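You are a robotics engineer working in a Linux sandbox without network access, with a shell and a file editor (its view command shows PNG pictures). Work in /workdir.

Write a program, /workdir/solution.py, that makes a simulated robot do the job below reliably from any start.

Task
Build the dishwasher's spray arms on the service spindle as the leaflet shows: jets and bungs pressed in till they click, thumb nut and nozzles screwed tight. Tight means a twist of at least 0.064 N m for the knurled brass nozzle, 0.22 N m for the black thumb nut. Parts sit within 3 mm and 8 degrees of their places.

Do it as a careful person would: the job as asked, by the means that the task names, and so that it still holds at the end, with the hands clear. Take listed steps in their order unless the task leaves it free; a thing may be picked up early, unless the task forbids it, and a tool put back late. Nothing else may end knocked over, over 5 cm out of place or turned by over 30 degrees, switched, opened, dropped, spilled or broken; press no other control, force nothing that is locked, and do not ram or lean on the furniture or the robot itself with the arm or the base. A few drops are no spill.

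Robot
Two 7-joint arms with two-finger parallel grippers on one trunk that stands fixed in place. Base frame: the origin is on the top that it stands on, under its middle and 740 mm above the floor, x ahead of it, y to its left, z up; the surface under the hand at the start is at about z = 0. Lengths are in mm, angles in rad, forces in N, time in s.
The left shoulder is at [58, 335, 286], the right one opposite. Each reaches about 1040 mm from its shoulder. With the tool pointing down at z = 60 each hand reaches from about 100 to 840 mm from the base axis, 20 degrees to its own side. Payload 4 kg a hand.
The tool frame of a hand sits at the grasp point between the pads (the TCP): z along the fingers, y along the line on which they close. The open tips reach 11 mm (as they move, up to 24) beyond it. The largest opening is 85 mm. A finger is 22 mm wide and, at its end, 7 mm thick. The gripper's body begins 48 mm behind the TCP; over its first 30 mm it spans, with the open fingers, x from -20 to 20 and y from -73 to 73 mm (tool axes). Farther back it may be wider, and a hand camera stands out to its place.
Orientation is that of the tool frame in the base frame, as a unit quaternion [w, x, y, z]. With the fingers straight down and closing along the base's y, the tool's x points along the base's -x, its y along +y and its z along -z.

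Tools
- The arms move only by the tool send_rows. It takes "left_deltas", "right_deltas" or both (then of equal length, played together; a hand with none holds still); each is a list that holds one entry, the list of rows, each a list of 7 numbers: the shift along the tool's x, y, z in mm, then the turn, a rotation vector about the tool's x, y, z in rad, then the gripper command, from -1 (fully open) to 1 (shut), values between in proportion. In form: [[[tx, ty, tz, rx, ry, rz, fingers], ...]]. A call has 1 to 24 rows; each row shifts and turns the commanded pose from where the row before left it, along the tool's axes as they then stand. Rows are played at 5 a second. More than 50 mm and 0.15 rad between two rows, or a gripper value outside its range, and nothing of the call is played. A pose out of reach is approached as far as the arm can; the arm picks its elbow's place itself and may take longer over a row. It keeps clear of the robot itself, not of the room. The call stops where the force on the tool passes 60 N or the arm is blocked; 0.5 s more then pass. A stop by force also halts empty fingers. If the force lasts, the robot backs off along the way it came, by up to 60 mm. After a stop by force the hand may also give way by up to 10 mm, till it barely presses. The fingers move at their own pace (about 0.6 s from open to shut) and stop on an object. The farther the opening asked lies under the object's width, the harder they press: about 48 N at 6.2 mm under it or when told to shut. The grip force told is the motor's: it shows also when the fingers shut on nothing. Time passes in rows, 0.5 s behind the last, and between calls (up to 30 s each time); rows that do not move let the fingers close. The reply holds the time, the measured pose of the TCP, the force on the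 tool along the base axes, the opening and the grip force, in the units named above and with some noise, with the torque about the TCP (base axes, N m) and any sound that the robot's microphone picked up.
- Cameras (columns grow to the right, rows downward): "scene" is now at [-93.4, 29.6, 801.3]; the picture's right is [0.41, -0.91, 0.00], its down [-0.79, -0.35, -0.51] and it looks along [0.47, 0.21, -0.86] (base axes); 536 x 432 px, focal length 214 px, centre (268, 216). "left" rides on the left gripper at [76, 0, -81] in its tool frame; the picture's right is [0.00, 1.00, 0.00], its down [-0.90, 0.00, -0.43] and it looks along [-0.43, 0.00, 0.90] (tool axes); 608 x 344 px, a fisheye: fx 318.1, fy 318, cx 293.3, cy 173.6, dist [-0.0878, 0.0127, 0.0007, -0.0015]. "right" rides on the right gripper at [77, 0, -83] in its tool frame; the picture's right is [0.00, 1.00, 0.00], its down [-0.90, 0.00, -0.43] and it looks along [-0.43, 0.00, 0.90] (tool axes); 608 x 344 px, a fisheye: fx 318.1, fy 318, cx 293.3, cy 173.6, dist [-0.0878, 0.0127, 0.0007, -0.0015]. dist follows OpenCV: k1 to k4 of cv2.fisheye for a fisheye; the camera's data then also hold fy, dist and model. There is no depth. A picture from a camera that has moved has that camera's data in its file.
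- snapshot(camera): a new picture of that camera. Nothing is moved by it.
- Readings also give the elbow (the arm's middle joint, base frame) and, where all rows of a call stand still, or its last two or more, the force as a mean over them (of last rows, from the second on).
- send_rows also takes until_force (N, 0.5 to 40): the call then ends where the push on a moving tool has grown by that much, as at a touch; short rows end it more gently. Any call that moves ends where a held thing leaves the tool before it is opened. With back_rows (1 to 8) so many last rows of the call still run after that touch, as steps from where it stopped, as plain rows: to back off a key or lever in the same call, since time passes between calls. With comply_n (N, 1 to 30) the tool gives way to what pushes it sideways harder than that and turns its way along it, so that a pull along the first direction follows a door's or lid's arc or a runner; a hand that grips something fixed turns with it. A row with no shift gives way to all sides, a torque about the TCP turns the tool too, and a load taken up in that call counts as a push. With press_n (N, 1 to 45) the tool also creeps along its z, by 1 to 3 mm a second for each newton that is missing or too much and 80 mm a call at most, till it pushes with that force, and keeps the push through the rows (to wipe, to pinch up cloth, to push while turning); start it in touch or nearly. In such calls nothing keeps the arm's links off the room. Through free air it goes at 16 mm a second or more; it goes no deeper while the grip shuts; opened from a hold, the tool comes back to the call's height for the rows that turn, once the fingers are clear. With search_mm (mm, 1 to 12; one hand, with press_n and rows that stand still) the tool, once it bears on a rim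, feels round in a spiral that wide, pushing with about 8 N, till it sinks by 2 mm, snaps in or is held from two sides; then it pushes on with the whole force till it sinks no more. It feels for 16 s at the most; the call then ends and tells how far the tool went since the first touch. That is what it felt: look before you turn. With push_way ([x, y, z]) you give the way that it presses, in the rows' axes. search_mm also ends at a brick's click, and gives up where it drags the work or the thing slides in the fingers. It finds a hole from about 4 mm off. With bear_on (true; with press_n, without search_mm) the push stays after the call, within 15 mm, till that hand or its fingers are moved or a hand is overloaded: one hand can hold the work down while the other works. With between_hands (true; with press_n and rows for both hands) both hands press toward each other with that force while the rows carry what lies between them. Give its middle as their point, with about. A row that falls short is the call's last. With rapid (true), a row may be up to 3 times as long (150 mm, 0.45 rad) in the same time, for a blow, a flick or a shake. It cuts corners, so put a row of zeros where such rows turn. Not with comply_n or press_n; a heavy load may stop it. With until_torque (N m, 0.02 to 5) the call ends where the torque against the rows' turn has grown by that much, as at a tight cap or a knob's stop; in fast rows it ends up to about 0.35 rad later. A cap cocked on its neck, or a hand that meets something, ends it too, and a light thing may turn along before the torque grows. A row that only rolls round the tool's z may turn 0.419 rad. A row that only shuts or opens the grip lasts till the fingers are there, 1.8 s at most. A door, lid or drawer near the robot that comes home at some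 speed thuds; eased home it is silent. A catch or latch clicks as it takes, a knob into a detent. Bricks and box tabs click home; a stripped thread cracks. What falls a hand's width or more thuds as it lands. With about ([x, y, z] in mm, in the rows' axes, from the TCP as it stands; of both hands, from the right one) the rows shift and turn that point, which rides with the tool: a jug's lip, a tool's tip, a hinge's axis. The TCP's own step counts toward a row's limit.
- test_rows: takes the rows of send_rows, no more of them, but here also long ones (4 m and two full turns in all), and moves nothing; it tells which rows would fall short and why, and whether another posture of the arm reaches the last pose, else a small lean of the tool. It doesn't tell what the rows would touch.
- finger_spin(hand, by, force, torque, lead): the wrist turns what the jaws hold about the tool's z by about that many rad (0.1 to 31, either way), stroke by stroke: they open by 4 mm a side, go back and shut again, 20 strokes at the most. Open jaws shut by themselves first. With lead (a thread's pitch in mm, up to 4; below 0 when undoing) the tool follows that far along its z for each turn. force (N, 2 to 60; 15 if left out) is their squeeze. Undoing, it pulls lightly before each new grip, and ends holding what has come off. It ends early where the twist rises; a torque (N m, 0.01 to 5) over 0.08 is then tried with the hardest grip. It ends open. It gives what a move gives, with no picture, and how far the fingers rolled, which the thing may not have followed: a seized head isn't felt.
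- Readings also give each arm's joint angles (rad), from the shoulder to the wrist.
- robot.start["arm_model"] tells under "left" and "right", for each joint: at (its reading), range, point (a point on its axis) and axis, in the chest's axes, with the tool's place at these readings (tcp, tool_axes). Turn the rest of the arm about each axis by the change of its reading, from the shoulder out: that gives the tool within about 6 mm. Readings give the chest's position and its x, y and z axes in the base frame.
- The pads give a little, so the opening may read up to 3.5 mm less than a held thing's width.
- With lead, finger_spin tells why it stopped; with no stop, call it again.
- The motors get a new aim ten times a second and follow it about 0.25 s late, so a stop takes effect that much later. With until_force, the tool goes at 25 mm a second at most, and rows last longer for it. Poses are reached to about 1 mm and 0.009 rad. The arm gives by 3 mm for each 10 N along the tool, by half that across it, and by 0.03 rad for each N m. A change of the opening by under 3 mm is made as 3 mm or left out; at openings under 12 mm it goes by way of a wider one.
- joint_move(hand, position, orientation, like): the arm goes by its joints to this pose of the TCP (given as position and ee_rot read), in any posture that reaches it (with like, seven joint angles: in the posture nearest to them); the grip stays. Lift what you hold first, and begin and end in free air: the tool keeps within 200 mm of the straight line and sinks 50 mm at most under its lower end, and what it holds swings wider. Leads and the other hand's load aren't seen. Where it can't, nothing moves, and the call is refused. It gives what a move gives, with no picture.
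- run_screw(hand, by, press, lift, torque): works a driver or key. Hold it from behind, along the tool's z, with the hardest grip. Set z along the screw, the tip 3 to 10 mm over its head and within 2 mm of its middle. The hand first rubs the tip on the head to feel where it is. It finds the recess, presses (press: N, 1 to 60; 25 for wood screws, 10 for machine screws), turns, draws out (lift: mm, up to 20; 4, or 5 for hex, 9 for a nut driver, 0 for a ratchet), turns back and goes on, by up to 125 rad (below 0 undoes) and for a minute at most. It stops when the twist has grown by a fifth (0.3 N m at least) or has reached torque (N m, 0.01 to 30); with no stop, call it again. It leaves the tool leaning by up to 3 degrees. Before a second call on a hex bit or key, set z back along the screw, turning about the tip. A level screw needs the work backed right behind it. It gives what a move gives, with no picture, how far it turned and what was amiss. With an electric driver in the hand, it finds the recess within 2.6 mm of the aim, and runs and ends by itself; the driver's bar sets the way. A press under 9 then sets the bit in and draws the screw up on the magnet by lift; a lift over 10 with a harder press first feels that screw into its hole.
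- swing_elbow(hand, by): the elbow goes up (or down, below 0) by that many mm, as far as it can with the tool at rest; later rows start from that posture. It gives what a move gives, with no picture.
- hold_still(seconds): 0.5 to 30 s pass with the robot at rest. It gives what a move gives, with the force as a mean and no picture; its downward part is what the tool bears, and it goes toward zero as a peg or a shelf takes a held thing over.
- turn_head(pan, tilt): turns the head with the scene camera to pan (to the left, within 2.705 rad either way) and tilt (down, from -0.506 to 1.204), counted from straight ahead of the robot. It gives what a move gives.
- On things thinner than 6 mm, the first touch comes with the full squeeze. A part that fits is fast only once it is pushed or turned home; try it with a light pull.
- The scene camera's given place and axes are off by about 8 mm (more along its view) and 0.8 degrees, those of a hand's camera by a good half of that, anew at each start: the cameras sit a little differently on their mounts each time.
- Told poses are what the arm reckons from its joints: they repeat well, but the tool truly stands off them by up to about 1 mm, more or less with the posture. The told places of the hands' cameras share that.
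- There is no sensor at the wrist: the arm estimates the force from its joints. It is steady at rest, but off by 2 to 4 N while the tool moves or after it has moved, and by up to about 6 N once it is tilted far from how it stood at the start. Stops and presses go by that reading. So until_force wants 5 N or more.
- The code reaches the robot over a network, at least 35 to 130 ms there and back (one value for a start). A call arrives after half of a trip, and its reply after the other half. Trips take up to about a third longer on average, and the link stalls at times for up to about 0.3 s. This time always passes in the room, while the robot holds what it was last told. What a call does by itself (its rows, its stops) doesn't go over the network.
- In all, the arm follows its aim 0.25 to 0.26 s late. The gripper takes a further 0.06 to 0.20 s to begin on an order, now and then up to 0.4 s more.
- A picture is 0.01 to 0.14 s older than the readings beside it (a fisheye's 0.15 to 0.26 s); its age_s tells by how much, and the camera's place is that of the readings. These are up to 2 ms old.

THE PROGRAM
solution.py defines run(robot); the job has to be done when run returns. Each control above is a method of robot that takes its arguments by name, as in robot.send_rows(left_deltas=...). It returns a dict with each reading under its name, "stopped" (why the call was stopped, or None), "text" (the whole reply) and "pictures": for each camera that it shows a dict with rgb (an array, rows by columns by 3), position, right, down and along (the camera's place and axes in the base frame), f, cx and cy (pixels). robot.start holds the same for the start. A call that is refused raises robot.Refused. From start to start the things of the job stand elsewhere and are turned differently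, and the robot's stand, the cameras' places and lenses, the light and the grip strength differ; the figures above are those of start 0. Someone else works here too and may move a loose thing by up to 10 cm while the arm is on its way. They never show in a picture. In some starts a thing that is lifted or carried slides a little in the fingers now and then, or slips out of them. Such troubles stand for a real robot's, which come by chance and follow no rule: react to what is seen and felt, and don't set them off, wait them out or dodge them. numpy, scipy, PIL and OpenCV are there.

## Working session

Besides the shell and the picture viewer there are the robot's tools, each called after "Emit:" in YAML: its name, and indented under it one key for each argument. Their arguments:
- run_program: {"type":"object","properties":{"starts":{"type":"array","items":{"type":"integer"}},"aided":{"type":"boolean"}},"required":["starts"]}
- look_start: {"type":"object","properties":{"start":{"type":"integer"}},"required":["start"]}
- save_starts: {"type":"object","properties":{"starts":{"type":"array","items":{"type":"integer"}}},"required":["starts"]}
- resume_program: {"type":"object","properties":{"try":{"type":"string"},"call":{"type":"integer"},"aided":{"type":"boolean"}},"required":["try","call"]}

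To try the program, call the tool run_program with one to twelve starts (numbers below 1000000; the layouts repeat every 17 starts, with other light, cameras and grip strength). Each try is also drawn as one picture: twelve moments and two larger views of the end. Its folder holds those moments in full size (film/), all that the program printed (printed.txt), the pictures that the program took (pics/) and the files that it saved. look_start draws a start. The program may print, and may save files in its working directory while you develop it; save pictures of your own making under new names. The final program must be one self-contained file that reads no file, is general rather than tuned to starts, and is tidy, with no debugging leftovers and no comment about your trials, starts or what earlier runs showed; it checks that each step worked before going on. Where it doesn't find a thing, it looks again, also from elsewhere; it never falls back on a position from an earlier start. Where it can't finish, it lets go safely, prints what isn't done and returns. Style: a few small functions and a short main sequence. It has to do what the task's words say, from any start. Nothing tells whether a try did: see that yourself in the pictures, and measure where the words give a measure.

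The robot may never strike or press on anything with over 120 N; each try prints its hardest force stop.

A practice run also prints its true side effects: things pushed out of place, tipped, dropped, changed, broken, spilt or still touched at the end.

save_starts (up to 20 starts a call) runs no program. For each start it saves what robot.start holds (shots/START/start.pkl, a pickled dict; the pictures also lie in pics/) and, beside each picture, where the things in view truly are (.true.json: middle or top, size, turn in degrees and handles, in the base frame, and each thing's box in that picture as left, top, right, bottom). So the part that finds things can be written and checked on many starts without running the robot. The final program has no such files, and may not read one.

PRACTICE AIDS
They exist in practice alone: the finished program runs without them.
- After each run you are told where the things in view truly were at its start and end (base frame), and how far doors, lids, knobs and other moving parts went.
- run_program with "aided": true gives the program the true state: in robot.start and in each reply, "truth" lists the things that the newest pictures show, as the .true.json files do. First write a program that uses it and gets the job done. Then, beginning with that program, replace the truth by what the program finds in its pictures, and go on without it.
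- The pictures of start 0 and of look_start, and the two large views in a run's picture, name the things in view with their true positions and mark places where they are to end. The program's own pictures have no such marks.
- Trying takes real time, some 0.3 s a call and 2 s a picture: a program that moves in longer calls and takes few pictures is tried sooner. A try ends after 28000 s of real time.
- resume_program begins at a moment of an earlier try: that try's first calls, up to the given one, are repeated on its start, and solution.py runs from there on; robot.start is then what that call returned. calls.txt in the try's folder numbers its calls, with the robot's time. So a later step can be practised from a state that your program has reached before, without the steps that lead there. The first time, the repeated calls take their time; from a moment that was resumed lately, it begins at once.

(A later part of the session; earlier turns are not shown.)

```bash
cd /workdir && cat src/d_vision.py src/e_find.py
```

```text
# ---------------------------------------------------------------- pictures

MIRRORING = ("grey", "white", "black")      # the sides of such things take on the green of the bench


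def ramp(value, none, full):
    return np.clip((value - none) / (full - none), 0, 1)


class View:
    """A hand camera's picture, with its colours taken relative to the green of the bench."""

    def __init__(self, arm, picture):
        self.arm = arm
        self.mount = frame(picture["position"], np.transpose([picture[k] for k in ("right", "down", "along")]))
        self.focal, self.centre = np.array([picture["f"], picture["fy"]]), np.array([picture["cx"], picture["cy"]])
        self.bend = [*picture["dist"][::-1], 1]
        rgb = cv2.GaussianBlur(picture["rgb"].astype(np.float32), (0, 0), 0.6)
        self.seen = cv2.erode(self.free_field(rgb), np.ones((7, 7), np.uint8), borderValue=0).astype(np.float32)
        red, green, blue = cv2.split(rgb / self.bench_colour(rgb[self.seen > 0]))
        self.light = (red + green + blue) / 3
        self.purple = ((red + blue) / 2 - green) / (self.light + 0.1)
        self.warm = (red - blue) / (self.light + 0.1)
        bench = (1 - self.share("any")) * self.seen
        self.light /= (cv2.blur(self.light * bench, (61, 61)) + 0.03) / (cv2.blur(bench, (61, 61)) + 0.03)

    def free_field(self, rgb):
        """The pixels inside the lens circle that the fingers leave free."""
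        free = np.ones(rgb.shape[:2], np.uint8)
        _, labels = cv2.connectedComponents((cv2.blur(rgb, (3, 3)).max(2) < 6).astype(np.uint8))
        free[np.isin(labels, labels[[0, 0, -1, -1], [0, -1, 0, -1]]) & (labels > 0)] = 0
        balls = carried(self.arm.pose, hand_balls(round(self.arm.opening))[:-len(HAND)])
        sizes = (balls[:, 3] + 4) * self.focal[0] / np.linalg.norm(balls[:, :3] - self.pose[:3, 3], axis=1)
        for (u, v), size in zip(self.project(balls[:, :3]), sizes):
            cv2.circle(free, (int(u), int(v)), int(size), 0, -1)
        return free

    def hide(self, solids):
        """Leaves out of the picture what some solids cover."""
        corners = np.array(list(product((-1, -0.5, 0, 0.5, 1), (-1, 1), (-1, 1))))[:, None]
        for middle, half, radius in solids:
            pixels = self.project(apply(middle, (corners * half + circle(radius + 1.5, 12)).reshape(-1, 3)))
            cv2.fillConvexPoly(self.seen, cv2.convexHull(pixels.astype(np.int32)), 0)

    @staticmethod
    def bench_colour(pixels):
        pixels = pixels[::5] + 1
        tint = pixels / pixels[:, 1:2]
        green = (pixels[:, 1] > 45) & (tint[:, 0] < 1.03) & (tint[:, 2] < 0.95) & (tint[:, 0] + tint[:, 2] < 1.8)
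        if green.sum() < 200:
            return np.float32([125, 138, 107])
        return np.median(tint[green], 0) * np.percentile(pixels[green, 1], 70).astype(np.float32)

    @property
    def pose(self):
        return self.mount @ self.arm.lens

    def project(self, points):
        pose = self.pose
        local = (points - pose[:3, 3]) @ pose[:3, :3]
        out = np.hypot(local[..., 0], local[..., 1]) + 1e-9
        tilt = np.minimum(np.arctan2(out, local[..., 2]), 1.5)
        return local[..., :2] * (tilt * np.polyval(self.bend, tilt ** 2) / out)[..., None] * self.focal + self.centre

    def drowns(self, colour, point):
        """Tells whether a white part would be lost in the glare round a point."""
        pixels = self.project(point + circle(26, 18))[None]
        return colour == "white" and np.sum(sample(self.seen, pixels) * np.sign(sample(self.light, pixels) - 1.6)) > 0

    def share(self, colour):
        """How well each pixel has a colour: 0 for not at all, 1 or more for clearly."""
        purple, warm, light = self.purple, self.warm, self.light
        if colour == "blue":
            return ramp(-warm, 0.25, 0.7)
        if colour == "red":
            return ramp(purple, 0.22, 0.42) * ramp(warm, 0.2, 0.6)
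        if colour == "brass":
            return ramp(warm - 3 * purple, 0.25, 0.85)
        if colour == "wood":
            return ramp(warm, 0.2, 0.5)
        if colour == "any":
            return np.maximum(ramp(purple, 0.02, 0.11), ramp(np.abs(warm), 0.2, 0.5))
        plain = ramp(np.abs(warm), 0.5, 0.3)
        if colour == "black":
            return ramp(cv2.blur(purple, (3, 3)), 0.025, 0.09) * plain * ramp(light, 1, 0.7)
        if colour == "white":
            return ramp(purple, 0.04, 0.105) * plain * np.log(np.maximum(light / 0.7, 1)) / 0.5
        return ramp(purple, 0.05, 0.125)


def sample(image, pixels):
    return cv2.remap(image, pixels.astype(np.float32), None, cv2.INTER_LINEAR)


def outline(view, kind, pose):
    """Points on a thing's silhouette, their pixels, and the way out of it there."""
    eye, hulls, found = view.pose[:3, 3], [], []
    for piece in kind.pieces:
        corners = apply(pose, piece)
        up = np.abs(pose[2, :3]).argmax()
        if kind.colour in MIRRORING and (abs(pose[2, 2]) > 0.8 or not kind.round):
            corners = corners[(piece - kind.middle)[:, up] * pose[2, up] > 0]
        flat = ((corners - eye)[:, :2] * eye[2] / (eye[2] - corners[:, 2:])).astype(np.float32)
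        order = cv2.convexHull(flat, returnPoints=False).ravel()
        hulls.append(np.column_stack([corners, flat])[[*order, order[0]]])
    for hull in hulls:
        along = np.append(0, np.linalg.norm(np.diff(hull[:, 3:], axis=0), axis=1).cumsum())
        stops = np.linspace(0, along[-1], int(min(along[-1] / 1.5, 150)), endpoint=False)
        points = np.column_stack([np.interp(stops, along, column) for column in hull.T])
        pixels = view.project(points[:, :3])
        ways = unit(np.roll(pixels, -1, 0) - np.roll(pixels, 1, 0))[:, ::-1] * [-1, 1]
        outer = [all(cv2.pointPolygonTest(other[:, 3:].astype(np.float32), point[3:].tolist(), False) < 0
                     for other in hulls if other is not hull) for point in points]
        found.append(np.column_stack([points[:, :3], pixels, ways])[outer])
    return np.split(np.vstack(found), [3, 5], 1)


def edges(view, share, kind, pose, within):
    """For the visible points of the silhouette: how far out the picture's edge lies, and how clear it is."""
    points, pixels, ways = outline(view, kind, pose)
    steps = np.arange(-within - 3, within + 3.1, 0.25)
    lines = pixels[:, None] + ways[:, None] * steps[:, None]
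    seen = sample(view.seen, lines[:, len(steps) // 2 + np.array([-8, 8])]).min(1) > 0.99
    slope = np.arange(-12, 13) * np.exp(-(np.arange(-12, 13) / 6.5) ** 2)
    drop = -ndimage.correlate1d(sample(share, lines), slope / slope[13:].sum())[:, 12:-12]
    drop *= sample(view.seen, lines)[:, 12:-12]
    best = (drop * (1 - 0.4 * (steps[12:-12] / within) ** 2)).argmax(1)
    return points[seen], ways[seen], steps[12:-12][best][seen], drop[np.arange(len(best)), best][seen], seen.mean()


def match(kind, pose, shares):
    """How clearly a thing shows at a pose, from 0 to 1; shares holds the colour's share for each view."""
    clear, weights, most = [], [], 0
    for view, share in shares.items():
        ray = view.pose[:3, 3] - pose[:3, 3]
        zoom = max(0.75 * view.focal[0] / np.linalg.norm(ray), 1)
        _, _, miss, drop, seen = edges(view, share, kind, pose, round(5 * zoom) / 2)
        most = max(most, seen if kind.round else 1)
        if len(miss) > 10:
            glare = np.clip(np.median(miss) / zoom, -1.25, 0.5)
            clear += list(ramp(drop, 0.1, 0.65) * np.exp(-(miss / zoom - glare) ** 2))
            weights += [unit(ray)[2] ** 2 / (ray @ ray)] * len(miss)
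    return np.average(clear, weights=weights) * min(0.3 + most, 1) if len(clear) > 15 else 0.0


def fit(kind, pose, shares, within=(6, 3, 1.5), roam=50, rise=0.1, lean=0.2, lens_of=None):
    """Lays a thing's silhouette on the edges in the pictures, searching so many mm to either side.

    roam, rise and lean tell how far its place, height and tilt may give.
    With lens_of, that arm's camera mount is fitted too.
    """
    lens = [8, 8, 8, 0.02, 0.02, 0.02] if lens_of else [1e-6] * 6
    stiff = np.array([roam, roam, rise, np.radians(lean), np.radians(lean), roam / 100, *lens, 1]) ** -2.0
    total = np.zeros(13)
    for span in within:
        middle, rows, misses, clear = apply(pose, kind.middle), [], [], []
        for view, share in shares.items():
            eye, axes = view.pose[:3, 3], view.pose[:3, :3]
            width = round(max(span * view.focal[0] / np.linalg.norm(eye - middle), 2))
            points, ways, miss, drop, _ = edges(view, share, kind, pose, width)
            slope = np.einsum("nkj,nj->nk", view.project(points[:, None] + np.eye(3)) - view.project(points)[:, None], ways)
            rows.append(np.column_stack([slope, np.cross(points - middle, slope), -slope @ axes,
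                                         -np.cross(points - eye, slope) @ axes, np.ones(len(points))]))
            misses.append(miss)
            clear.append(ramp(drop, 0.15, 0.6))
        rows, misses, clear = np.vstack(rows), np.concatenate(misses) - total[12], np.concatenate(clear)
        step = np.zeros(13)
        for tolerance in span * np.array([2, 1, 0.6, 0.4, 0.4]):
            weights = clear / (1 + ((misses - rows @ step) / tolerance) ** 2) ** 2
            step = np.linalg.solve(rows.T * weights @ rows + np.diag(stiff), rows.T @ (weights * misses) - stiff * total)
        total += step
        pose = frame(middle + step[:3], Rotation.from_rotvec(step[3:6]).as_matrix()) @ shift(*-middle) @ pose
        if lens_of:
            lens_of.lens = lens_of.lens @ frame(step[6:9], Rotation.from_rotvec(step[9:12]).as_matrix())
    return pose


# ---------------------------------------------------------------- finding things

PLAN = np.stack(np.meshgrid(np.arange(-20, 760, 2.0), np.arange(-800, 1100, 2.0), [0], indexing="ij"), -1)[:, :, 0]


def plan_of(kind, views, measure):
    """A measure of a kind's colour all over the bench, as seen from above."""
    level = PLAN + UP * (kind.height if kind.colour in MIRRORING else 11)
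    total, weights = np.zeros(PLAN.shape[:2], np.float32), 0.02
    for view in views:
        pixels = view.project(level)
        seen = sample(view.seen, pixels)
        weight = seen * unit(view.pose[:3, 3] - level)[..., 2].astype(np.float32) ** 4
        total, weights = total + weight * measure(sample(view.share(kind.colour), pixels), seen), weights + weight
    return total / weights


def roundness(radius, plan, seen):
    """For each place of a plan: on how much of a circle round it the colour falls off sharply."""
    slopes, votes = np.dstack(np.gradient(plan)), 0
    for way in circle(1, 16)[:, :2].astype(np.float32):
        drop = ramp(slopes @ -way, 0, 0.15) * seen
        votes += np.max([np.roll(drop, np.round(way * (radius + more) / -2).astype(int), (0, 1)) for more in (-2, 0, 2)], 0)
    return votes / 16


def likeness(kind, plan, a):
    """For each place of a plan: how much more colour lies on a kind's footprint than around it."""
    size = int(kind.span / 2) + 9
    body = np.zeros((2 * size + 1,) * 2, np.uint8)
    corners = apply(turn("z", a), np.vstack(kind.pieces))[:, 1::-1] / 2 + size
    cv2.fillConvexPoly(body, cv2.convexHull(corners.round().astype(np.int32)), 1)
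    away = ndimage.distance_transform_edt(1 - body)
    rim = (away > 2) & (away < 7)
    return cv2.filter2D(plan, -1, body / body.sum() - rim / rim.sum())


def spots(kind, views, least=0.15):
    """Places (x, y, heading) at which the pictures look like a kind, best first."""
    headings = [0] if kind.round else np.arange(-90, 90, 5)
    if kind.round and kind.colour in MIRRORING:     # the stand's plate can be as white or as black
        scores = [plan_of(kind, views, partial(roundness, kind.width / 2))]
    else:
        plan = plan_of(kind, views, lambda share, _: share)
        scores = [likeness(kind, plan, a) for a in headings]
    best = np.max(scores, 0)
    peaks = np.argwhere((best == ndimage.maximum_filter(best, int(kind.width / 2))) & (best > least))
    return [(*PLAN[i, j, :2], headings[np.argmax([score[i, j] for score in scores])])
            for i, j in sorted(peaks, key=lambda peak: -best[tuple(peak)])]


def lying(kind, x, y, floor, a):
    """A round part on its side with its head towards a; its own x points up."""
    return shift(x, y, floor + kind.width / 2) @ turn("z", a + 180) @ turn("y", -90) @ shift(z=-kind.height / 2)


def turned_over(kind):
    return shift(z=kind.height) @ turn("x", 180)


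def rolled_up(pose):
    """A round part's pose, turned about its axis so that its own x points up as far as it can."""
    return pose @ turn("z", heading(pose[2]))


def rolled(kind, degrees):
    """A spray arm on the bench, turned about its length."""
    pose = turn("x", degrees) @ shift(*-kind.middle)
    return shift(z=-apply(pose, kind.pieces[0])[:, 2].min()) @ pose


def rests(kind, x, y, floor, a):
    """The ways a thing may have come to rest at a place."""
    poses = [shift(x, y, floor) @ turn("z", a)]
    if kind.round:
        poses += [lying(kind, x, y, floor, a) for a in range(0, 360 if len(kind.pieces) > 1 else 180, 45)]
    elif kind.hold:
        poses += [poses[0] @ turn("y", taper) @ rolled(kind, 90) for taper in (-2, 0, 2)]
    if len(kind.pieces) > 1:
        poses.append(shift(x, y, floor + kind.height) @ DOWN)
    return poses


def clearest(views, colour, point, count=4):
    """The views that show a point best, each with its share of a colour."""
    rays = {view: view.pose[:3, 3] - point for view in views
            if sample(view.seen, view.project(point[None, None]))[0, 0] and not view.drowns(colour, point)}
    ranked = sorted(rays, key=lambda view: np.linalg.norm(rays[view]) / unit(rays[view])[2])
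    return {view: view.share(colour) for view in ranked[:count]}


def right_way_round(kind, pose, views):
    """A lying part's pose or its reverse, whichever the pictures favour one by one."""
    reverse = pose @ turned_over(kind)
    singles = [{view: share} for view, share in clearest(views, kind.colour, pose[:3, 3], 6).items()]
    return max(pose, reverse, key=lambda p: sum(match(kind, fit(kind, p, one, (4, 3, 1.5)), one) for one in singles))


def right_way_up(kind, pose, views):
    """A spray arm's pose or the one turned over, whichever has the holes of its top where the pictures show them."""
    hole = np.vstack([circle(radius, 12) for radius in (1.5, 3, 4.5, 6)])

    def shown(pose, view, x):
        points = apply(pose, hole + [x, 0, kind.height])
        pixels, facing = view.project(points)[None], max(unit(view.pose[:3, 3] - points[0]) @ pose[:3, 2], 0)
        marks = np.log(sample(view.light, pixels) + 0.05).std() + sample(view.share("blue"), pixels).mean()
        return sample(view.seen, pixels).min() * facing * (marks - 0.12)

    holes = JET_HOLES if kind is WASH_ARM else NOZZLE_HOLES
    return max(pose, pose @ turned_over(kind), key=lambda p: sum(shown(p, view, x) for view in views for x in holes))


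def doubt(kind, pose):
    """What speaks against a part standing on its head or on a narrow rim."""
    if pose[2, 2] < -0.8:
        return 0.1
    return max(0.6 - kind.height / kind.width, 0) if kind.round and pose[2, 2] < 0.5 else 0


def identify(kind, views, spot, things):
    """The best pose for a thing of a kind near a spot, and how clearly it shows there."""
    x, y, a = spot
    shares = clearest(views, kind.colour, np.array([x, y, 11.0]), 4 if kind.round else 8)
    if not shares:
        return None, 0
    under = [(thing.kind.height, thing.inside([x, y, 0])) for thing in things if not thing.kind.hold]
    floors = [z for z, depth in under if depth > -3] + ([0] if all(depth < 10 for _, depth in under) else [])
    within = (14, 8, 4, 2, 1.5) if not kind.round else (kind.width / 3, 4, 3, 1.5)
    poses = [fit(kind, pose, shares, within) for floor in floors for pose in rests(kind, x, y, floor, a)]
    scores = [match(kind, pose, shares) - doubt(kind, pose) for pose in poses]
    pose, score = poses[np.argmax(scores)], max(scores)
    if not kind.hold:
        return pose, score
    if len(kind.pieces) > 1 and abs(pose[2, 2]) < 0.5 and score > 0.3:
        pose = fit(kind, right_way_round(kind, pose, views), shares, (3, 1.5))
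    leaning = fit(kind, pose, shares, within, rise=4, lean=20)
    better = match(kind, leaning, shares) - doubt(kind, leaning)
    if angle(leaning[:3, 2], pose[:3, 2]) > (10 if kind.round else 1.5) and better > score + 0.12:
        pose, score = leaning, better
    return rolled_up(pose) if kind.round else right_way_up(kind, pose, shares), score


def detect(kind, count, views, things, allowed):
    """Up to so many things of a kind that are none of the known things."""
    def free(x, y, others):
        solids = [s for t in others if t.loose or not kind.round or kind.colour in MIRRORING for s in t.solids]
        return clearance(np.array([x, y, 12 if kind.round else 10, 3.0]), solids) > 0

    places = [spot for spot in spots(kind, views) if allowed(*spot[:2]) and free(*spot[:2], things)]
    found = []
    for pose, score in sorted((identify(kind, views, spot, things) for spot in places[:count + 5]), key=lambda pair: -pair[1]):
        if score > 0.45 and len(found) < count and free(*apply(pose, kind.middle)[:2], found):
            found.append(Thing(kind, pose, kind.hold > 0, tuple(views), score))
    return found


def covered(thing):
    """The cells of the bench under a thing and just around it."""
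    local = np.abs(apply(inv(thing.pose), FLOOR + thing.middle * UP) - thing.kind.middle)
    return (local < thing.kind.size / 2 + 12).all(-1)


def clutter(views, things):
    """How high something may stand on each cell of the bench, leaving out the known things."""
    benches = {view: cv2.erode(np.uint8((cv2.blur(view.share("any"), (3, 3)) < 0.3) * view.seen), np.ones((5, 5)))
               for view in views}
    heights, standing = np.zeros(FLOOR.shape[:2]), np.ones(FLOOR.shape[:2], bool)
    for thing in things:
        standing &= ~covered(thing)
    for z in np.arange(CELL / 2, TALLEST, CELL):
        for view, bench in benches.items():
            u, v = np.clip(view.project(FLOOR[standing] + UP * z), 0, np.subtract(bench.shape[::-1], 1)).astype(int).T
            standing[standing] = bench[v, u] == 0
        heights += standing * CELL
    return heights
```

```bash
cd /workdir && cat src/f_plan.py src/g_look.py
```

```text
# ---------------------------------------------------------------- planning

TRAVEL = 155    # the height of the finger tips on their way from one place to the next
HOVER = 45      # how far above a grip the hand looks at the thing
SKIM = 1.3      # the finger tips' distance from what a thing lies on


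@dataclass
class Grip:
    pose: np.ndarray    # of the tool in the thing's frame
    width: float
    cost: float = 0
    entry: float = 0    # how far the hand comes in from the side, to reach under something

    @property
    def free_foot(self):
        """How far the thing's foot stands out below the fingers."""
        return apply(self.pose, [[x, 0, reach(self.width)] for x in (-PAD, PAD)])[:, 2].min()


@dataclass
class Descent:
    """How an arm brings its hand straight down to a pose."""
    arm: Arm
    pose: np.ndarray
    top: np.ndarray
    joints: np.ndarray
    opening: float
    cost: float
    aside: np.ndarray   # from the pose to where the hand comes down


def cheapest(options):
    return min(filter(None, options), key=lambda option: option.cost, default=None)


def pinch(width, tilt, x, z):
    """The tool leaning by tilt from z towards x, with the lower corner of the finger tips at (x, z)."""
    return shift(x, 0, z) @ turn("y", tilt) @ DOWN @ shift(PAD, 0, -reach(width))


def aliases(kind, pose):
    """The poses in which a thing looks the same."""
    if abs(pose[2, 2]) > 0.5 or not kind.round:
        return [pose @ turn("z", a) for a in range(0, 360, 10 if kind.round else 180)]
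    return [pose] if len(kind.pieces) > 1 else [pose, pose @ turned_over(kind)]


def building_grips(kind, pose):
    """Grips that leave a part's foot free."""
    width, flip = kind.width, turn("z", 180)
    if not kind.round:
        return [Grip(pinch(width, tilt, x + PAD, kind.hold), width, abs(x) / 60 + abs(tilt) / 40)
                for tilt, x in product((0, 20, 35), (-70, -40, -25, 25, 40, 70)) if pose[2, 2] > 0.5]
    if pose[2, 2] > 0.5:
        return [Grip(pinch(width, 0, PAD, kind.hold), width)] + [
            Grip(pinch(width, tilt, x, kind.hold) @ side, width, tilt / 50)
            for (tilt, x), side in product(((18, 7), (32, 4), (45, 3)), (np.eye(4), flip))]
    if pose[2, 2] > -0.5:
        return [Grip(pinch(width, tilt, 2 * PAD * np.cos(np.radians(tilt)) - width / 2 + SKIM, z), width, 0.5 * (z < 8))
                for tilt, z in ((58, 5.5), (65, 5.5), (69, 8.5), (74, 8.5), (80, 8.5))]
    return []


def moving_grips(kind, pose):
    """Grips that only serve to take a thing somewhere else."""
    sides = np.eye(4), turn("z", 180)
    if pose[2, 2] > 0.5:
        return building_grips(kind, pose)
    if not kind.round:
        roll, width, height = (180, kind.width, kind.height) if pose[2, 2] < -0.5 else (90, kind.height, kind.width)
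        return [Grip(inv(rolled(kind, roll)) @ pinch(width, 0, x + PAD, height - 12) @ side, width, abs(x) / 30)
                for x, side in product((0, 20, -20, 40, -40), sides)]
    if pose[2, 2] < -0.5:
        return [Grip(pinch(kind.width, 135, SKIM - kind.width / 2, kind.height - 17) @ side, kind.width) for side in sides]
    corners, grips = np.vstack(kind.pieces), []
    leans = (0, 11), (0, 16), (10, 9), (15, 16), (20, 6), (30, 4), (40, 2), (55, 0), (68, -2), (78, -3)
    for a, (tilt, x), side in product(range(0, 360, 15), leans, sides):
        ground = shift(-kind.width / 2, 0, 0.55 * kind.height) @ turn("y", 90) @ turn("z", a)
        across = apply(inv(ground), corners)[:, 1]
        width = np.ptp(across)
        for roll in (0, 12, -12) if tilt < 20 else (0,):
            axle = ground @ shift(0, across.min() + width / 2, kind.width / 2) @ turn("x", roll)
            grips.append(Grip(axle @ pinch(width, tilt, x, SKIM + abs(roll) / 3 - kind.width / 2) @ side, width,
                              tilt / 50 + (x > PAD) / 2 + abs(roll) / 10 + 1.5 * (a % 90 > 0) + 0.7 * (a % 180 > 0),
                              entry=50 * (tilt > 50)))
    return grips


def descent(scene, arm, pose, grip, thing=None, near=None):
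    """How an arm gets its fingers round a thing for a grip at a pose, in a posture near some joint angles, or None."""
    near = arm.joints if near is None else near
    gap, aside = partial(scene.gap, skip=thing), unit(pose[:3, 2] * [-1, -1, 0]) * grip.entry
    foot = shift(*aside) @ pose
    top = shift(z=max(TRAVEL - apply(pose, UP * reach(grip.width))[2], 60)) @ foot
    way = [top, shift(z=HOVER) @ foot, pose]
    if not np.isfinite(arm.posture(way, near)[1]):
        return None
    for spare in (14, 7) if grip.width else (0,):
        hand = hand_balls(round(grip.width + spare))
        if gap(carried([shift(*aside * i / 5) @ pose for i in range(5 if grip.entry else 1)], hand)) < 0.2:
            continue
        room = gap(carried([shift(z=h) @ foot for h in (4, 12, 25, 45, 70, 100)], hand))
        if room > (4 if spare > 7 else 1.2):
            joints, effort = arm.posture(way, near, gap)
            cost = grip.cost + effort + 0.4 * max(5 - room, 0) + 0.4 * (spare == 7) + scene.whim()
            return None if joints is None else Descent(arm, pose, top, joints, grip.width + spare, cost, aside)
    return None


def descent_to(scene, arm, grip, kind, pose, thing=None, near=None):
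    """The best descent that puts a grip on a thing at a pose."""
    return cheapest(descent(scene, arm, alias @ grip.pose, grip, thing, near) for alias in aliases(kind, pose))


@dataclass
class Carry:
    thing: Thing
    grip: Grip
    take: Descent
    leave: Descent

    @property
    def cost(self):
        return self.take.cost + self.leave.cost + 0.7 * self.take.arm.parked


def seatings(scene, seat, attitude):
    """For a part that stands or lies so: the grips with which it can be seated, each with its descent."""
    options = [(grip, descent_to(scene, arm, grip, seat.kind, seat.pose(scene.stand, seat.lowest(grip))))
               for arm, grip in product(scene.ready, building_grips(seat.kind, attitude))]
    return sorted((option for option in options if option[1]), key=lambda option: option[1].cost)


def best_carry(scene, thing, pose, options):
    """The best way to take a thing from a pose to its seat, or None."""
    best = None
    for grip, leave in options:
        if best is None or leave.cost + grip.cost < best.cost:
            take = descent_to(scene, leave.arm, grip, thing.kind, pose, thing, leave.joints)
            best = cheapest([best, take and Carry(thing, grip, take, leave)])
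    return best


def plan_building(scene, seat, things):
    """The best way to take one of some things straight to a seat, or None."""
    attitudes = {round(thing.pose[2, 2]): thing.pose for thing in things}
    options = {up: seatings(scene, seat, pose) for up, pose in attitudes.items()}
    return cheapest(best_carry(scene, thing, thing.pose, options[round(thing.pose[2, 2])]) for thing in things)


def free_grounds(scene, arm, thing):
    """For one free place on the bench after another, the ways in which a thing could be turned there; roomy ones first."""
    kind, y = thing.kind, scene.stand.middle[1]
    places = np.array([(x, y + dy, 0) for x in range(180 if kind.round else 120, 521, 30) for dy in range(-390, 391, 30)])
    effort = (np.abs(np.linalg.norm((places - arm.shoulder)[:, :2], axis=1) - 430)
              + 0.4 * np.linalg.norm(places - thing.middle, axis=1))
    headings = range(0, 360, 360 if kind.round and thing.pose[2, 2] > 0.5 else 30)
    for x_spare, y_spare in (40, 40), (10, 25):
        x_half, y_half = kind.span + x_spare, (kind.span if kind.round else kind.width / 2) + y_spare
        footprint = fill((-x_half, x_half), (-y_half, y_half), (3, 19), 8)
        for place in places[effort.argsort()]:
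            grounds = [shift(*place) @ turn("z", a) for a in headings]
            grounds = [ground for ground in grounds if scene.gap(carried(ground, footprint), thing) > 2]
            if grounds:
                yield grounds


def leaving_attitudes(thing):
    """How a thing is let go, and how it is taken up later; a spray arm is leant till it falls over by a quarter turn."""
    kind, up = thing.kind, thing.pose[2, 2]
    if up > 0.5:
        return np.eye(4), np.eye(4)
    if kind.round:
        return lying(kind, 0, 0, 0, 0), lying(kind, 0, 0, 0, 0)
    return rolled(kind, 45) if up > -0.5 else shift(z=20) @ rolled(kind, 105), np.eye(4)


def plan_leaving(scene, take, thing, grip, seat):
    """The best descent that leaves a thing on the free bench, such that it can be taken from there to a seat."""
    first, later = leaving_attitudes(thing)
    options = seatings(scene, seat, later)
    for grounds in islice(free_grounds(scene, take.arm, thing), 0, 90, 3):
        leaves = []
        for ground in grounds:
            leave = descent_to(scene, take.arm, grip, thing.kind, ground @ first, thing, take.joints)
            onward = leave and best_carry(scene, thing, ground @ later, options)
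            if onward:
                leave.cost += onward.cost
                leaves.append(leave)
        if leaves:
            return cheapest(leaves)
    return None


def plan_moving(scene, thing, seat):
    """A way to move a thing to where it is easier to take, or None."""
    takes = []
    for grip in sorted(moving_grips(thing.kind, thing.pose), key=lambda grip: grip.cost):
        if len(takes) > 3 and grip.cost > min(cost for cost, _, _ in takes):
            break
        for arm in scene.ready:
            take = descent_to(scene, arm, grip, thing.kind, thing.pose, thing)
            if take:
                takes.append((take.cost + 0.7 * arm.parked, grip, take))
    for _, grip, take in sorted(takes, key=lambda option: option[0])[:4]:
        leave = plan_leaving(scene, take, thing, replace(grip, entry=0), seat)
        if leave:
            return Carry(thing, grip, take, leave)
    return None


# ---------------------------------------------------------------- looking

OVERVIEW = [(340, 380, 0), (300, 700, 45), (560, 640, 30), (640, 330, 0), (580, 40, -20), (330, 60, -45)]
STOCK = {BIG_BLOCK: 1, SMALL_BLOCK: 1, WASH_ARM: 1, RINSE_ARM: 1, JET: 6, BUNG: 2, NOZZLE: 2, RING: 1, SLEEVE: 1, NUT: 1}


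def look(arm):
    time.sleep(0.3)     # pictures lag behind the arm
    return View(arm, arm.robot.snapshot(camera=arm.side)["pictures"][arm.side])


def camera_over(point, height, side, lean=0):
    """Tool poses from which the hand's camera sees a point from a side, from above or leaning down to it."""
    over = shift(*point[:2]) @ turn("z", side) @ turn("y", lean) @ shift(z=height)
    return [over @ turn("y", tilt) @ shift(45) @ CAMERA_AHEAD for tilt in (0, -15, 15)]


def overview(scene, arm):
    """Pictures of the bench before one arm, from above all that may stand on it."""
    views, mirror = [], np.sign(arm.shoulder[1])
    for x, y, a in OVERVIEW:
        if not scene.stand or abs(y * mirror - scene.stand.middle[1]) < 600:
            if scene.visit(arm, [shift(x, y * mirror, TALLEST + 55) @ turn("z", a * mirror) @ CAMERA_AHEAD]):
                views.append(look(arm))
    return views


def find_stand(scene, views):
    for spot in spots(PLATE, views, 0.6):
        pose, score = identify(PLATE, views, spot, [])
        if score > 0.3:
            ahead = heading(pose[:, 0]) + 180 * (pose[0, 0] < 0)
            scene.stand = Thing(PLATE, shift(*pose[:2, 3]) @ turn("z", ahead), loose=False)
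            return scene.things.append(scene.stand)


def calibrate(scene, arm, views):
    """Looks at the stand from all sides to learn how the camera sits on the hand; returns the pictures that can be trusted."""
    stand, close = scene.stand, []
    out = unit((stand.middle - arm.shoulder) * [1, 1, 0])
    for side, height in ((135, 190), (45, 230), (-45, 190), (-135, 230)):
        if any(scene.visit(arm, camera_over(stand.middle - out * back, height, heading(out) + side)) for back in (0, 90, 170)):
            close.append(look(arm))
    if len(close) < 3:
        return []
    shares = {view: view.share(PLATE.colour) for view in views + close}
    pose = fit(PLATE, stand.pose, shares, (12, 8, 5, 3, 2, 1.5, 1.5), 0.02 if scene.ready else 50, 0.01, 0.01, arm)
    if match(PLATE, pose, shares) < 0.5:
        return []
    stand.pose = pose
    scene.ready.append(arm)
    return views + close


def in_work_area(scene, middle, far, x, y):
    """Tells whether a place near a point belongs to this job, rather than to the next one or to the leaflet."""
    i, j = np.round((np.array([x, y]) - CORNER[:2]) / CELL).astype(int)
    return np.hypot(x - middle[0], y - middle[1]) < far and abs(y - scene.stand.middle[1]) < 520 and scene.heights[i, j] < 100


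def survey(scene):
    """Finds the stand, the parts, and what else is in the way."""
    views = []
    for arm in scene.arms:
        arm.nudge(UP * max(TALLEST + 55 - arm.pose[2, 3], 0), 40)
    for arm in scene.arms:
        if not scene.stand or np.linalg.norm((scene.stand.middle - arm.shoulder)[:2]) < 830:
            scene.use(arm)
            wide = overview(scene, arm)
            if not scene.stand:
                find_stand(scene, wide)
            if scene.stand:
                scene.set_clutter(clutter(views + wide, scene.things))
                views += calibrate(scene, arm, wide)
    if not scene.ready:
        raise Setback("the stand is not to be seen")
    scene.set_clutter(clutter(views, scene.things))
    for view in views:
        view.hide(scene.fixtures)
    for kind, count in STOCK.items():
        scene.things += detect(kind, count, views, scene.things, partial(in_work_area, scene, scene.stand.middle, np.inf))
    scene.set_clutter(clutter(views, scene.things))
    for kind, count in STOCK.items():
        if kind.hold:
            scene.lost += [Thing(kind, scene.stand.pose)] * (count - sum(thing.kind is kind for thing in scene.things))


def glance(scene, point, side, lean):
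    """A picture of a place on the bench, by whichever arm gets there."""
    for arm in sorted(scene.ready, key=lambda arm: np.linalg.norm(point - arm.shoulder) + 300 * arm.parked):
        out = unit((point - arm.shoulder) * [1, 1, 0])
        scene.use(arm)
        arm.asked = FULL
        for height, along in product((200, 280), (0, 90, -90, 170)):
            if scene.visit(arm, camera_over(point + out * along, height, side + (0 if lean else heading(out)), lean)):
                arm.fingers(FULL)
                view = look(arm)
                return [view]
    return []


def lookalikes(scene, kind):
    """The solids of known things that the colour does not tell from a kind."""
    return [s for thing in scene.things for s in thing.solids
            if thing.kind.colour == kind.colour or kind.colour == "grey" and thing.kind.colour in MIRRORING]


def seek(scene, kind, near):
    """Looks for one more thing of a kind: near a place, under the spray arms, and all over the bench."""
    looks = [(np.array([x, scene.stand.middle[1] + y, 0]), (60, -60), 0) for x in (210, 450) for y in range(-400, 401, 200)]
    looks += [(apply(scene.stand.pose @ SPINDLE, [0, y, 0]), (155, 205), 40) for y in (70, -70)]
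    looks.sort(key=lambda item: np.linalg.norm(item[0] - near))
    found = []
    for place, sides, lean in [(near * [1, 1, 0], (60, -60), 0), *looks]:
        views = [view for side in sides for view in glance(scene, place, side + 10 * scene.whim(), lean)]
        for view in views:
            view.hide(scene.fixtures + lookalikes(scene, kind))
        for middle, far in (near, 15), (place, 110 if lean else 190):
            found += detect(kind, 1, views, scene.things, partial(in_work_area, scene, middle, far))
        if any(thing.score > 0.7 for thing in found):
            break
    if not found:
        raise Setback(f"a {kind.name} is not to be found")
    thing = max(found, key=lambda thing: thing.score)
    thing.sure = np.linalg.norm(thing.middle - near) < 3
    scene.things.append(thing)
    scene.set_clutter(scene.heights * ~(covered(thing) & (scene.heights < 60)))


def close_look(scene, arm, thing):
    """Mends a thing's pose by a picture from just above it; returns the move that the hand's aim needs."""
    kind, before, view = thing.kind, thing.pose, look(arm)
    view.hide(scene.fixtures)
    close, views = {view: view.share(kind.colour)}, (*thing.views, view)
    if len(edges(view, close[view], kind, before, 1)[0]) < 20 or view.drowns(kind.colour, thing.middle):
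        return np.eye(4)
    pose = fit(kind, before, close, (6, 4, 2, 1.5))
    there = match(kind, pose, close) > 0.45
    if kind.round:
        there = there and (thing.sure or not lies_otherwise(scene, kind, pose, views))
        spin = Rotation.align_vectors([pose[:3, 2]], [before[:3, 2]])[0].as_matrix()
        pose = frame(apply(pose, kind.middle), spin) @ shift(*-thing.middle) @ before
    else:
        pose = fit(kind, pose, clearest(views, kind.colour, thing.middle, 6), (6, 3, 1.5))
    if there and np.linalg.norm(apply(pose, kind.middle) - thing.middle) < (5 if kind.round else 3):
        thing.pose = pose
    elif not thing.sure:
        thing.gone = True
        raise Setback(f"the {kind.name} does not lie as it did")
    return thing.pose @ inv(before)


def lies_otherwise(scene, kind, pose, views):
    """Tells whether the pictures favour another attitude for a round part."""
    other, score = identify(kind, views, (*apply(pose, kind.middle)[:2], 0), scene.things)
    tilt = angle(other[:3, 2], pose[:3, 2])
    if tilt > 150:
        return len(views) > 1 and len(kind.pieces) > 1 and abs(pose[2, 2]) < 0.5
    return len(views) > 1 and tilt > 15 and score > match(kind, pose, clearest(views, kind.colour, pose[:3, 3])) + 0.03


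def has_slid(arm):
    """Tells by a picture whether a small coloured part has slid along the finger pads."""
    view, kind = look(arm), arm.load.kind
    share, slides, steps = ramp(view.share(kind.colour), 0, 0.3), np.arange(-12, 13), np.arange(-14, 15, 2)
    scores = np.zeros(len(slides))
    for i, slide in enumerate(slides):
        points, pixels, ways = outline(view, kind, arm.pose @ shift(slide) @ inv(arm.grip))
        between = np.abs(apply(inv(arm.pose), points)[:, 1]) < kind.width / 4
        scores[i] = np.mean(-np.sign(steps) * sample(share, pixels[between, None] + ways[between, None] * steps[:, None]))
    return scores.max() > scores[np.abs(slides) <= 3].max() + 0.05
```

```bash
cd /workdir && cat src/h_steps.py; cat dev.py; cat mk.sh build.sh; cat tmp/ed.py tmp/sc.py
```

```text
# ---------------------------------------------------------------- handling

def come_over(scene, way, height):
    """Brings the hand to a height above the end of a descent."""
    arm = way.arm
    scene.use(arm)
    if arm.load:
        depth = scene.leeway(arm, way.top)
        scene.travel(arm, shift(z=-depth) @ way.top, arm.raised(way.joints, -depth))
    else:
        scene.travel(arm, way.top, way.joints)
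        arm.asked = way.opening
    if not arm.glide(shift(*way.aside + UP * height) @ way.pose, 25):
        raise Setback("something is in the hand's way")


def rise(arm, height=TRAVEL):
    """Takes the hand up into free air, the way that it came."""
    if arm.aside.any():
        aside, arm.aside = arm.aside, np.zeros(3)
        arm.nudge(aside + UP * 2, 5)
    tips = apply(arm.pose, UP * reach(arm.opening))[2]
    if tips < height - 5:
        arm.nudge(UP * 12, 6)
        arm.nudge(UP * max(height - tips - 12, 0), 25)


def reach_round(arm, pose, aside):
    """Brings the open fingers round a thing; tells whether they got there."""
    if arm.lower(shift(*aside) @ pose) > 3:
        return False
    if arm.reply["stopped"]:
        arm.nudge(UP)
    if aside.any():
        arm.aside = aside
        arm.glide(pose, 4, until_force=8)
    return np.linalg.norm((arm.pose - pose)[:3, 3]) < 5


def take(scene, carry):
    way, thing = carry.take, carry.thing
    arm = way.arm
    come_over(scene, way, HOVER)
    pose = close_look(scene, arm, thing) @ way.pose
    thing.views, thing.sure, thing.gone = (), False, True
    arm.glide(shift(*way.aside + UP * (thing.kind.height + 6)) @ pose, 15)
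    if not reach_round(arm, pose, way.aside):
        raise Setback(f"the fingers do not get round the {thing.kind.name}")
    if not arm.close_on(carry.grip.width, 0.8 * min(thing.kind.width, carry.grip.width)):
        arm.fingers(way.opening)
        raise Setback(f"the fingers missed the {thing.kind.name}")
    if not thing.kind.round:
        arm.fingers(0)
    arm.load, arm.grip, arm.held, arm.origin = thing, carry.grip.pose, arm.opening, way
    thing.gone = False
    rise(arm, TRAVEL - scene.leeway(arm, way.top))


def let_go(arm, opening):
    if arm.load:
        arm.unload()
    arm.fingers(opening)
    rise(arm)


def put_down(scene, leave):
    """Leaves the held thing on the bench."""
    arm, thing = leave.arm, leave.arm.load
    come_over(scene, leave, 18)
    pose = shift(*leave.aside) @ leave.pose
    arm.lower(shift(z=-1) @ pose)
    if abs(pose[2, 1]) > 0.5:
        arm.aside, thing.gone = -25 * pose[:3, 2], True
    let_go(arm, leave.opening)
    thing.pose = pose @ inv(arm.grip)


def feel_in(arm, goal):
    """Feels for the hole that the held part bears beside, and sets it straight again; tells whether it went in."""
    sank = "sank" in (arm.press(12, search_mm=7)["stopped"] or "")
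    if angle(arm.pose[:3, 1], goal[:3, 1]) + angle(arm.pose[:3, 2], goal[:3, 2]) > 1.5:
        arm.glide(shift(*((arm.pose - goal) @ inv(arm.grip))[:3, 3]) @ goal)
    return sank


def wiggle(arm):
    """Turns a spray arm to and fro on the spindle; tells whether it dropped between the stand's cheeks."""
    pivot, height = apply(inv(arm.grip), [0, 0, 0]), arm.pose[2, 3]
    for degrees in (1, -2, 3.5, -5):
        rows = [[0, 0, 0, *np.radians(degrees) / 8 * arm.pose[2, :3]]] * 8
        arm.press(6, rows, about=pivot.tolist())
        if height - arm.pose[2, 3] > 3:
            return True
    return False


def work_down(arm, seat, goal, depth):
    """Lowers the held part to a goal so deep below the rim, feeling its way wherever it catches."""
    above, limit = arm.lower(shift(z=-2) @ goal) - 2, min(depth - 4, 5)
    while above > limit:
        found = feel_in(arm, goal) or (not seat.kind.round and 5 < arm.pose[2, 3] - goal[2, 3] < 18 and wiggle(arm))
        before, above = above, arm.lower(shift(z=goal[2, 3] - 2 - arm.pose[2, 3]) @ arm.pose) - 2
        limit = min(depth - (0 if found else 2), 5)
        if above > max(limit, before - 5):
            raise Setback(f"the {seat.kind.name} does not go down")


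def bring_in(scene, carry, seat):
    """Takes the held part onto the spindle or into its hole."""
    arm, depth = carry.leave.arm, seat.rim - seat.lowest(carry.grip)
    come_over(scene, carry.leave, depth + 10)
    if (seat.x or seat.y) and seat.slides < 2 and has_slid(arm):
        seat.slides += 1
        raise Setback(f"the {seat.kind.name} has slid in the fingers")
    arm.fingers(0)
    work_down(arm, seat, carry.leave.pose, depth)


def fell_in(carry):
    """Feels whether a part that slipped out right over its seat has landed there."""
    way, width = carry.leave, carry.grip.width
    arm = way.arm
    if not carry.thing.gone or np.linalg.norm((arm.pose - way.pose)[:2, 3]) > 10:
        return False
    arm.fingers(way.opening)
    there = arm.glide(shift(z=arm.pose[2, 3] - way.pose[2, 3]) @ way.pose) and arm.lower(way.pose) < 3
    there = there and arm.close_on(width, width - 2.5)
    arm.fingers(way.opening)
    return there


def insert(scene, carry, seat):
    """Leaves the held part on the spindle or in its hole."""
    seat.clicks, seat.turned = scene.clicks, 0
    try:
        bring_in(scene, carry, seat)
    except Setback:
        if not fell_in(carry):
            raise
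    seat.part, carry.thing.loose, carry.thing.gone = carry.thing, False, False
    let_go(carry.leave.arm, carry.leave.opening)
    seat.part.pose = seat.pose(scene.stand, seat.rest)


def descent_on(scene, seat, grips, sweep=0):
    """The best descent on a seated part; with sweep, the hand needs room to turn by so much either way."""
    ways = [descent(scene, arm, alias @ grip.pose, grip, seat.part)
            for arm, grip, alias in product(scene.ready, grips, aliases(seat.kind, seat.part.pose))]
    for way in filter(None, ways):
        way.cost += 0.7 * way.arm.parked
        swept = [way.pose @ turn("z", a) for a in np.linspace(-sweep, sweep, sweep // 8)]
        if sweep:
            way.cost += max(4 - scene.gap(carried(swept, hand_balls(round(way.opening))), seat.part), 0)
    if not any(ways):
        raise Setback(f"no hand gets at the {seat.kind.name}")
    return cheapest(ways)


def press_home(scene, seat):
    """Presses on a part's head with shut fingers till it clicks."""
    way = descent_on(scene, seat, [Grip(pinch(0, 0, PAD, seat.kind.height), 0)])
    arm = way.arm
    come_over(scene, way, 10)
    if abs(arm.lower(shift(z=-6) @ way.pose) - 5.5) > 4.5 and scene.clicks == seat.clicks:
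        raise Misplaced(f"the {seat.kind.name} does not stand in its hole")
    for force in (25, 35, 45):
        if scene.clicks == seat.clicks or force == 25:
            arm.press(force, np.zeros((8, 6)))
    for _ in range(6):
        if scene.clicks == seat.clicks and arm.force[2] < 53:
            arm.nudge(arm.force * [0.1, 0.1, 0] - UP * 1.5, 0.8)
    rise(arm)
    if scene.clicks == seat.clicks:
        raise Setback(f"the {seat.kind.name} does not click")


def screw_tight(scene, seat):
    """Turns a part down its thread till the twist rises."""
    kind = seat.kind
    way = descent_on(scene, seat, [Grip(pinch(kind.width, 0, PAD, kind.hold), kind.width)], 180)
    arm, whole = way.arm, 2 * np.pi * (seat.rest - seat.home) / seat.lead
    come_over(scene, way, kind.height + 4)
    if arm.lower(way.pose) > 3:
        raise Misplaced(f"the {kind.name} stands askew")
    arm.fingers(0)
    if abs(arm.opening - kind.width) > 3:
        arm.fingers(way.opening)
        raise Misplaced(f"the {kind.name} is not on its thread")
    tight, limit = False, seat.turned + 1.4 * whole
    for _ in range(8):
        if not tight and seat.turned < limit:
            reply = arm.do("finger_spin", hand=arm.side, by=25, force=15, lead=seat.lead, torque=seat.twist)
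            seat.turned += reply["fingers rolled"]
            tight = "twist" in (reply["stopped"] or "") and reply["fingers rolled"] < 2
    arm.fingers(way.opening)
    rise(arm)
    if not tight or seat.turned < 0.7 * whole:
        raise Setback(f"the {kind.name} does not screw tight")


# ---------------------------------------------------------------- the job

TRIES = 12


def move_aside(scene, things, seat):
    """Takes one of some things to the free bench, if need be from closer and closer to the clutter."""
    for margin, thing in product((CELL / 2, 0, -CELL / 2, -CELL), things):
        scene.margin = margin
        carry = plan_moving(scene, thing, seat)
        scene.margin = CELL / 2
        if carry:
            take(scene, carry)
            return put_down(scene, carry.leave)
    for thing in things:
        thing.gone = True
    raise Setback(f"no hand gets at the {seat.kind.name}")


def empty_hands(scene):
    """Lifts the hands into free air, and puts back what they hold."""
    for arm in scene.arms:
        rise(arm)
        if arm.load:
            thing = arm.load
            put_down(scene, arm.origin)
            thing.gone = True


def recover(scene):
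    """Gets the hands empty and finds again what has gone astray."""
    empty_hands(scene)
    scene.lost += [thing for thing in scene.things if thing.gone]
    scene.things = [thing for thing in scene.things if not thing.gone]
    while scene.lost:
        seek(scene, scene.lost[0].kind, scene.lost[0].middle)
        scene.lost.pop(0)


def persist(scene, seat, step):
    """Does a step, and after a setback tries it again."""
    for scene.setbacks in range(TRIES):
        try:
            recover(scene)
            return step(scene, seat)
        except Setback as setback:
            if isinstance(setback, Misplaced):
                seat.part.gone, seat.part = True, None
            note(scene, setback)
            if scene.setbacks == TRIES - 1:
                raise


def clear_stand(scene, seat):
    """Moves the parts of a kind off the stand, before the spray arms cover them."""
    for thing in list(scene.things):
        if thing.loose and thing.kind is seat.kind and scene.stand.inside(thing.middle) > 0:
            move_aside(scene, [thing], seat)


def fit_part(scene, seat):
    for _ in range(3):
        if seat.part is None:
            things = [thing for thing in scene.things if thing.loose and thing.kind is seat.kind]
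            carry = plan_building(scene, seat, things)
            if carry:
                take(scene, carry)
                insert(scene, carry, seat)
            else:
                move_aside(scene, things, seat)
                recover(scene)
    if seat.part is None:
        raise Setback(f"the {seat.kind.name} cannot be brought to its place")
    if seat.home < seat.rest:
        (screw_tight if seat.lead else press_home)(scene, seat)
    seat.part.pose = seat.pose(scene.stand, seat.home)


def note(scene, text):
    pass


def withdraw(scene):
    """Lets go of all and draws the hands back."""
    with suppress(Setback):
        empty_hands(scene)
    for arm in scene.arms:
        with suppress(Setback):
            if arm.load:
                arm.lower(shift(z=-arm.pose[2, 3]) @ arm.pose)
                let_go(arm, arm.opening + 14)
            scene.park(arm)


def run(robot):
    scene, todo = Scene([Arm(robot, "left"), Arm(robot, "right")]), leaflet()
    try:
        survey(scene)
        for seat in {seat.kind: seat for seat in todo}.values():
            persist(scene, seat, clear_stand)
        while todo:
            persist(scene, todo[0], fit_part)
            todo.pop(0)
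    except Setback as setback:
        print(f"Stopped, as {setback}. Not done:", ", ".join(seat.kind.name for seat in todo))
    withdraw(scene)


# ======== development tail (logging only) ========
import pickle as _pk, traceback as _tb
np.set_printoptions(precision=1, suppress=True, linewidth=170)
_L = open('log.txt', 'w', buffering=1); _S = dict(t=0, n=0, views=[], truth=None)
def _log(*a): print('%7.1f' % _S['t'], *a, file=_L)
def note(sc, text):
    _log('!! SETBACK', text); print('%.0f setback: %s' % (_S['t'], text))
    _pk.dump(dict(things=[(t.kind.name, t.pose, t.loose) for t in sc.things], H=sc.heights, joints=[a.joints for a in sc.arms], ready=[a.side for a in sc.ready]), open('scene%d.pkl' % _S['t'], 'wb'))
class _Proxy:
    def __init__(s, r): s._r = r; s.start = r.start; s.Refused = r.Refused
    def __getattr__(s, name):
        def call(**k):
            _S['n'] += 1
            try: o = getattr(s._r, name)(**k)
            except s.Refused as e: _log('   #%d' % _S['n'], name, 'REFUSED', e); raise
            _S['t'] = o.get('time', _S['t'])
            if name == 'snapshot': _S['truth'] = o.get('truth'); _S['pic'] = o['pictures'][k['camera']]; return o
            side = k.get('hand') or ('left' if 'left_deltas' in k else 'right')
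            ex = ' | '.join(l for l in o['text'].split('\n') if not l.startswith(('left_', 'right_', 'chest', 'head', 'time')) and 'joints allow' not in l)
            ex = ex.replace("the force on the tool changed by as much as was asked; the commanded pose now lies on the row's line, as far along as the tool got", 'FORCE')
            opts = {a: (np.round(b, 2).tolist() if not isinstance(b, str) else b) for a, b in k.items() if a not in ('hand', 'left_deltas', 'right_deltas', 'position', 'orientation', 'like', 'push_way')}
            _log('   #%d' % _S['n'], name[:5], side[0], opts or '', np.array(o[side + '_position']), 'F', np.array(o[side + '_force']), 'w', o[side + '_opening'], 'g%.0f' % o[side + '_grasp_force'], ex[:330])
            return o
        return call
def _true(kind, near):
    c = [t for t in _S['truth'] or [] if kind.name in t['name'] and 'leaf' not in t['name']]
    if not c: return ''
    t = min(c, key=lambda t: np.linalg.norm(np.array(t['centre']) - near))
    return 'TRUE err %s tilt %d yaw %d' % (near - t['centre'], t['tilt'], t['yaw'])
def _th(t): return '%s %s tilt %.0f hd %.1f' % (t.kind.name, t.middle, angle(t.pose[:3, 2], UP), heading(-t.pose[:3, 2] if t.kind.round else t.pose[:3, 0]))
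def _wrap(name, before=None, after=None):
    f = globals()[name]
    def g(*a, **k):
        if before: _log(name, before(*a, **k))
        t = time.process_time(); r = f(*a, **k)
        if after: _log(name, '->', after(r, *a, **k), '(%.1fs)' % (time.process_time() - t))
        return r
    globals()[name] = g
def _carry(c, *a): return c and '%s by %s tilt %.0f/%.0f grip %.1f cost %.1f/%.1f spare %.0f/%.0f to %s' % (_th(c.thing), c.take.arm.side, angle(c.take.pose[:3, 2], -UP), angle(c.leave.pose[:3, 2], -UP), c.grip.cost, c.take.cost, c.leave.cost, c.take.opening - c.grip.width, c.leave.opening - c.grip.width, c.leave.pose[:3, 3])
def _keep(v, arm):
    _S['views'].append(dict(side=arm.side, pic=dict(_S['pic']), pose=arm.pose, w=arm.opening, truth=_S['truth'], lens=arm.lens, time=_S['t'], n=_S['n'])); return 'view %d' % (len(_S['views']) - 1)
_wrap('look', after=_keep)
_wrap('plan_building', after=_carry); _wrap('plan_moving', after=_carry)
_wrap('survey', after=lambda r, sc: '\n' + '\n'.join('      ' + _th(t) for t in sc.things) + '\n' + str([(a.side, a.lens[:3, 3]) for a in sc.ready]))
_wrap('seek', lambda sc, k, near: (k.name, near), lambda r, sc, k, near: _th(sc.things[-1]) + ' score %.2f ' % sc.things[-1].score + _true(k, sc.things[-1].middle))
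_wrap('close_look', after=lambda r, sc, arm, t: '%s moved %s %s' % (_th(t), t.middle - apply(inv(r), t.middle), _true(t.kind, t.middle)))
_wrap('insert', lambda sc, c, s: (s.kind.name, s.x, s.y, c.leave.pose[:3, 3]))
for _n in ('press_home', 'screw_tight', 'fit_part'): _wrap(_n, lambda sc, s: (s.kind.name, s.x, s.y))
_wrap('put_down', lambda sc, l: l.pose[:3, 3]); _wrap('wiggle', lambda *a: ''); _wrap('take', lambda sc, c: c.take.pose[:3, 3])
_run = run
def run(robot):
    try: _run(_Proxy(robot))
    except Exception: _log(_tb.format_exc()); raise
    finally: _pk.dump(_S['views'], open('views.pkl', 'wb')); print('time %.0f, cpu %.0f' % (_S['t'], time.process_time()))
sh /workdir/build.sh; cat /workdir/sol.py /workdir/dev.py > /workdir/solution.py; python3 -m pyflakes /workdir/sol.py 2>/dev/null; python3 -c "import ast;ast.parse(open('/workdir/solution.py').read())"
cat /workdir/src/[a-z]_*.py > /workdir/sol.py
def sub(f,a,b):
    f='/workdir/src/'+f; s=open(f).read(); assert s.count(a)==1,(f,a,s.count(a)); open(f,'w').write(s.replace(a,b))
def between(f,a,b,new):
    f='/workdir/src/'+f; s=open(f).read(); assert s.count(a)==1,(f,a,s.count(a)); i=s.index(a); j=s.index(b,i+1) if b else len(s); open(f,'w').write(s[:i]+new+s[j:])
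import sys; sys.path.insert(0,'/workdir'); sys.path.insert(0,'/workdir/tmp')
from off import *
from p1 import park,setq,R
K={k.name:k for k in(PLATE,BIG_BLOCK,SMALL_BLOCK,WASH_ARM,RINSE_ARM,JET,BUNG,NOZZLE,RING,SLEEVE,NUT)}
def scene(run,t):
    d=pickle.load(open(f'runs/{run}/scene{t}.pkl','rb'))
    arms=[Arm(R,'left'),Arm(R,'right')]; sc=Scene(arms); sc.things=[Thing(K[n],p,l) for n,p,l in d['things']]; sc.stand=sc.things[0]; sc.set_clutter(d['H']); sc.ready=[a for a in arms if a.side in d['ready']]
    for a,q in zip(arms,d['joints']): setq(a,q)
    return sc
def why(sc,arm,q):
    out={}
    hand = ROUGH if arm.load is None else np.vstack([ROUGH, carried(inv(arm.grip), arm.load.kind.balls)])
    for nm,B in(('hand',carried(arm.forward(q)[2],hand).reshape(-1,4)),('link',arm.link_balls(q).reshape(-1,4))):
        room = ndimage.map_coordinates(sc.room, (B[:, :3] - CORNER).T / CELL, order=1, mode="nearest")
        out[nm]=dict(clutter=round((room-B[:,3]).min()),robot=round(clearance(B,ROBOT)),things=round(clearance(B,[s for t in sc.things if t is not arm.load for s in t.solids])),other=round(clearance(B,[s for o in sc.arms if o is not arm for s in o.solids()])))
    return out
```

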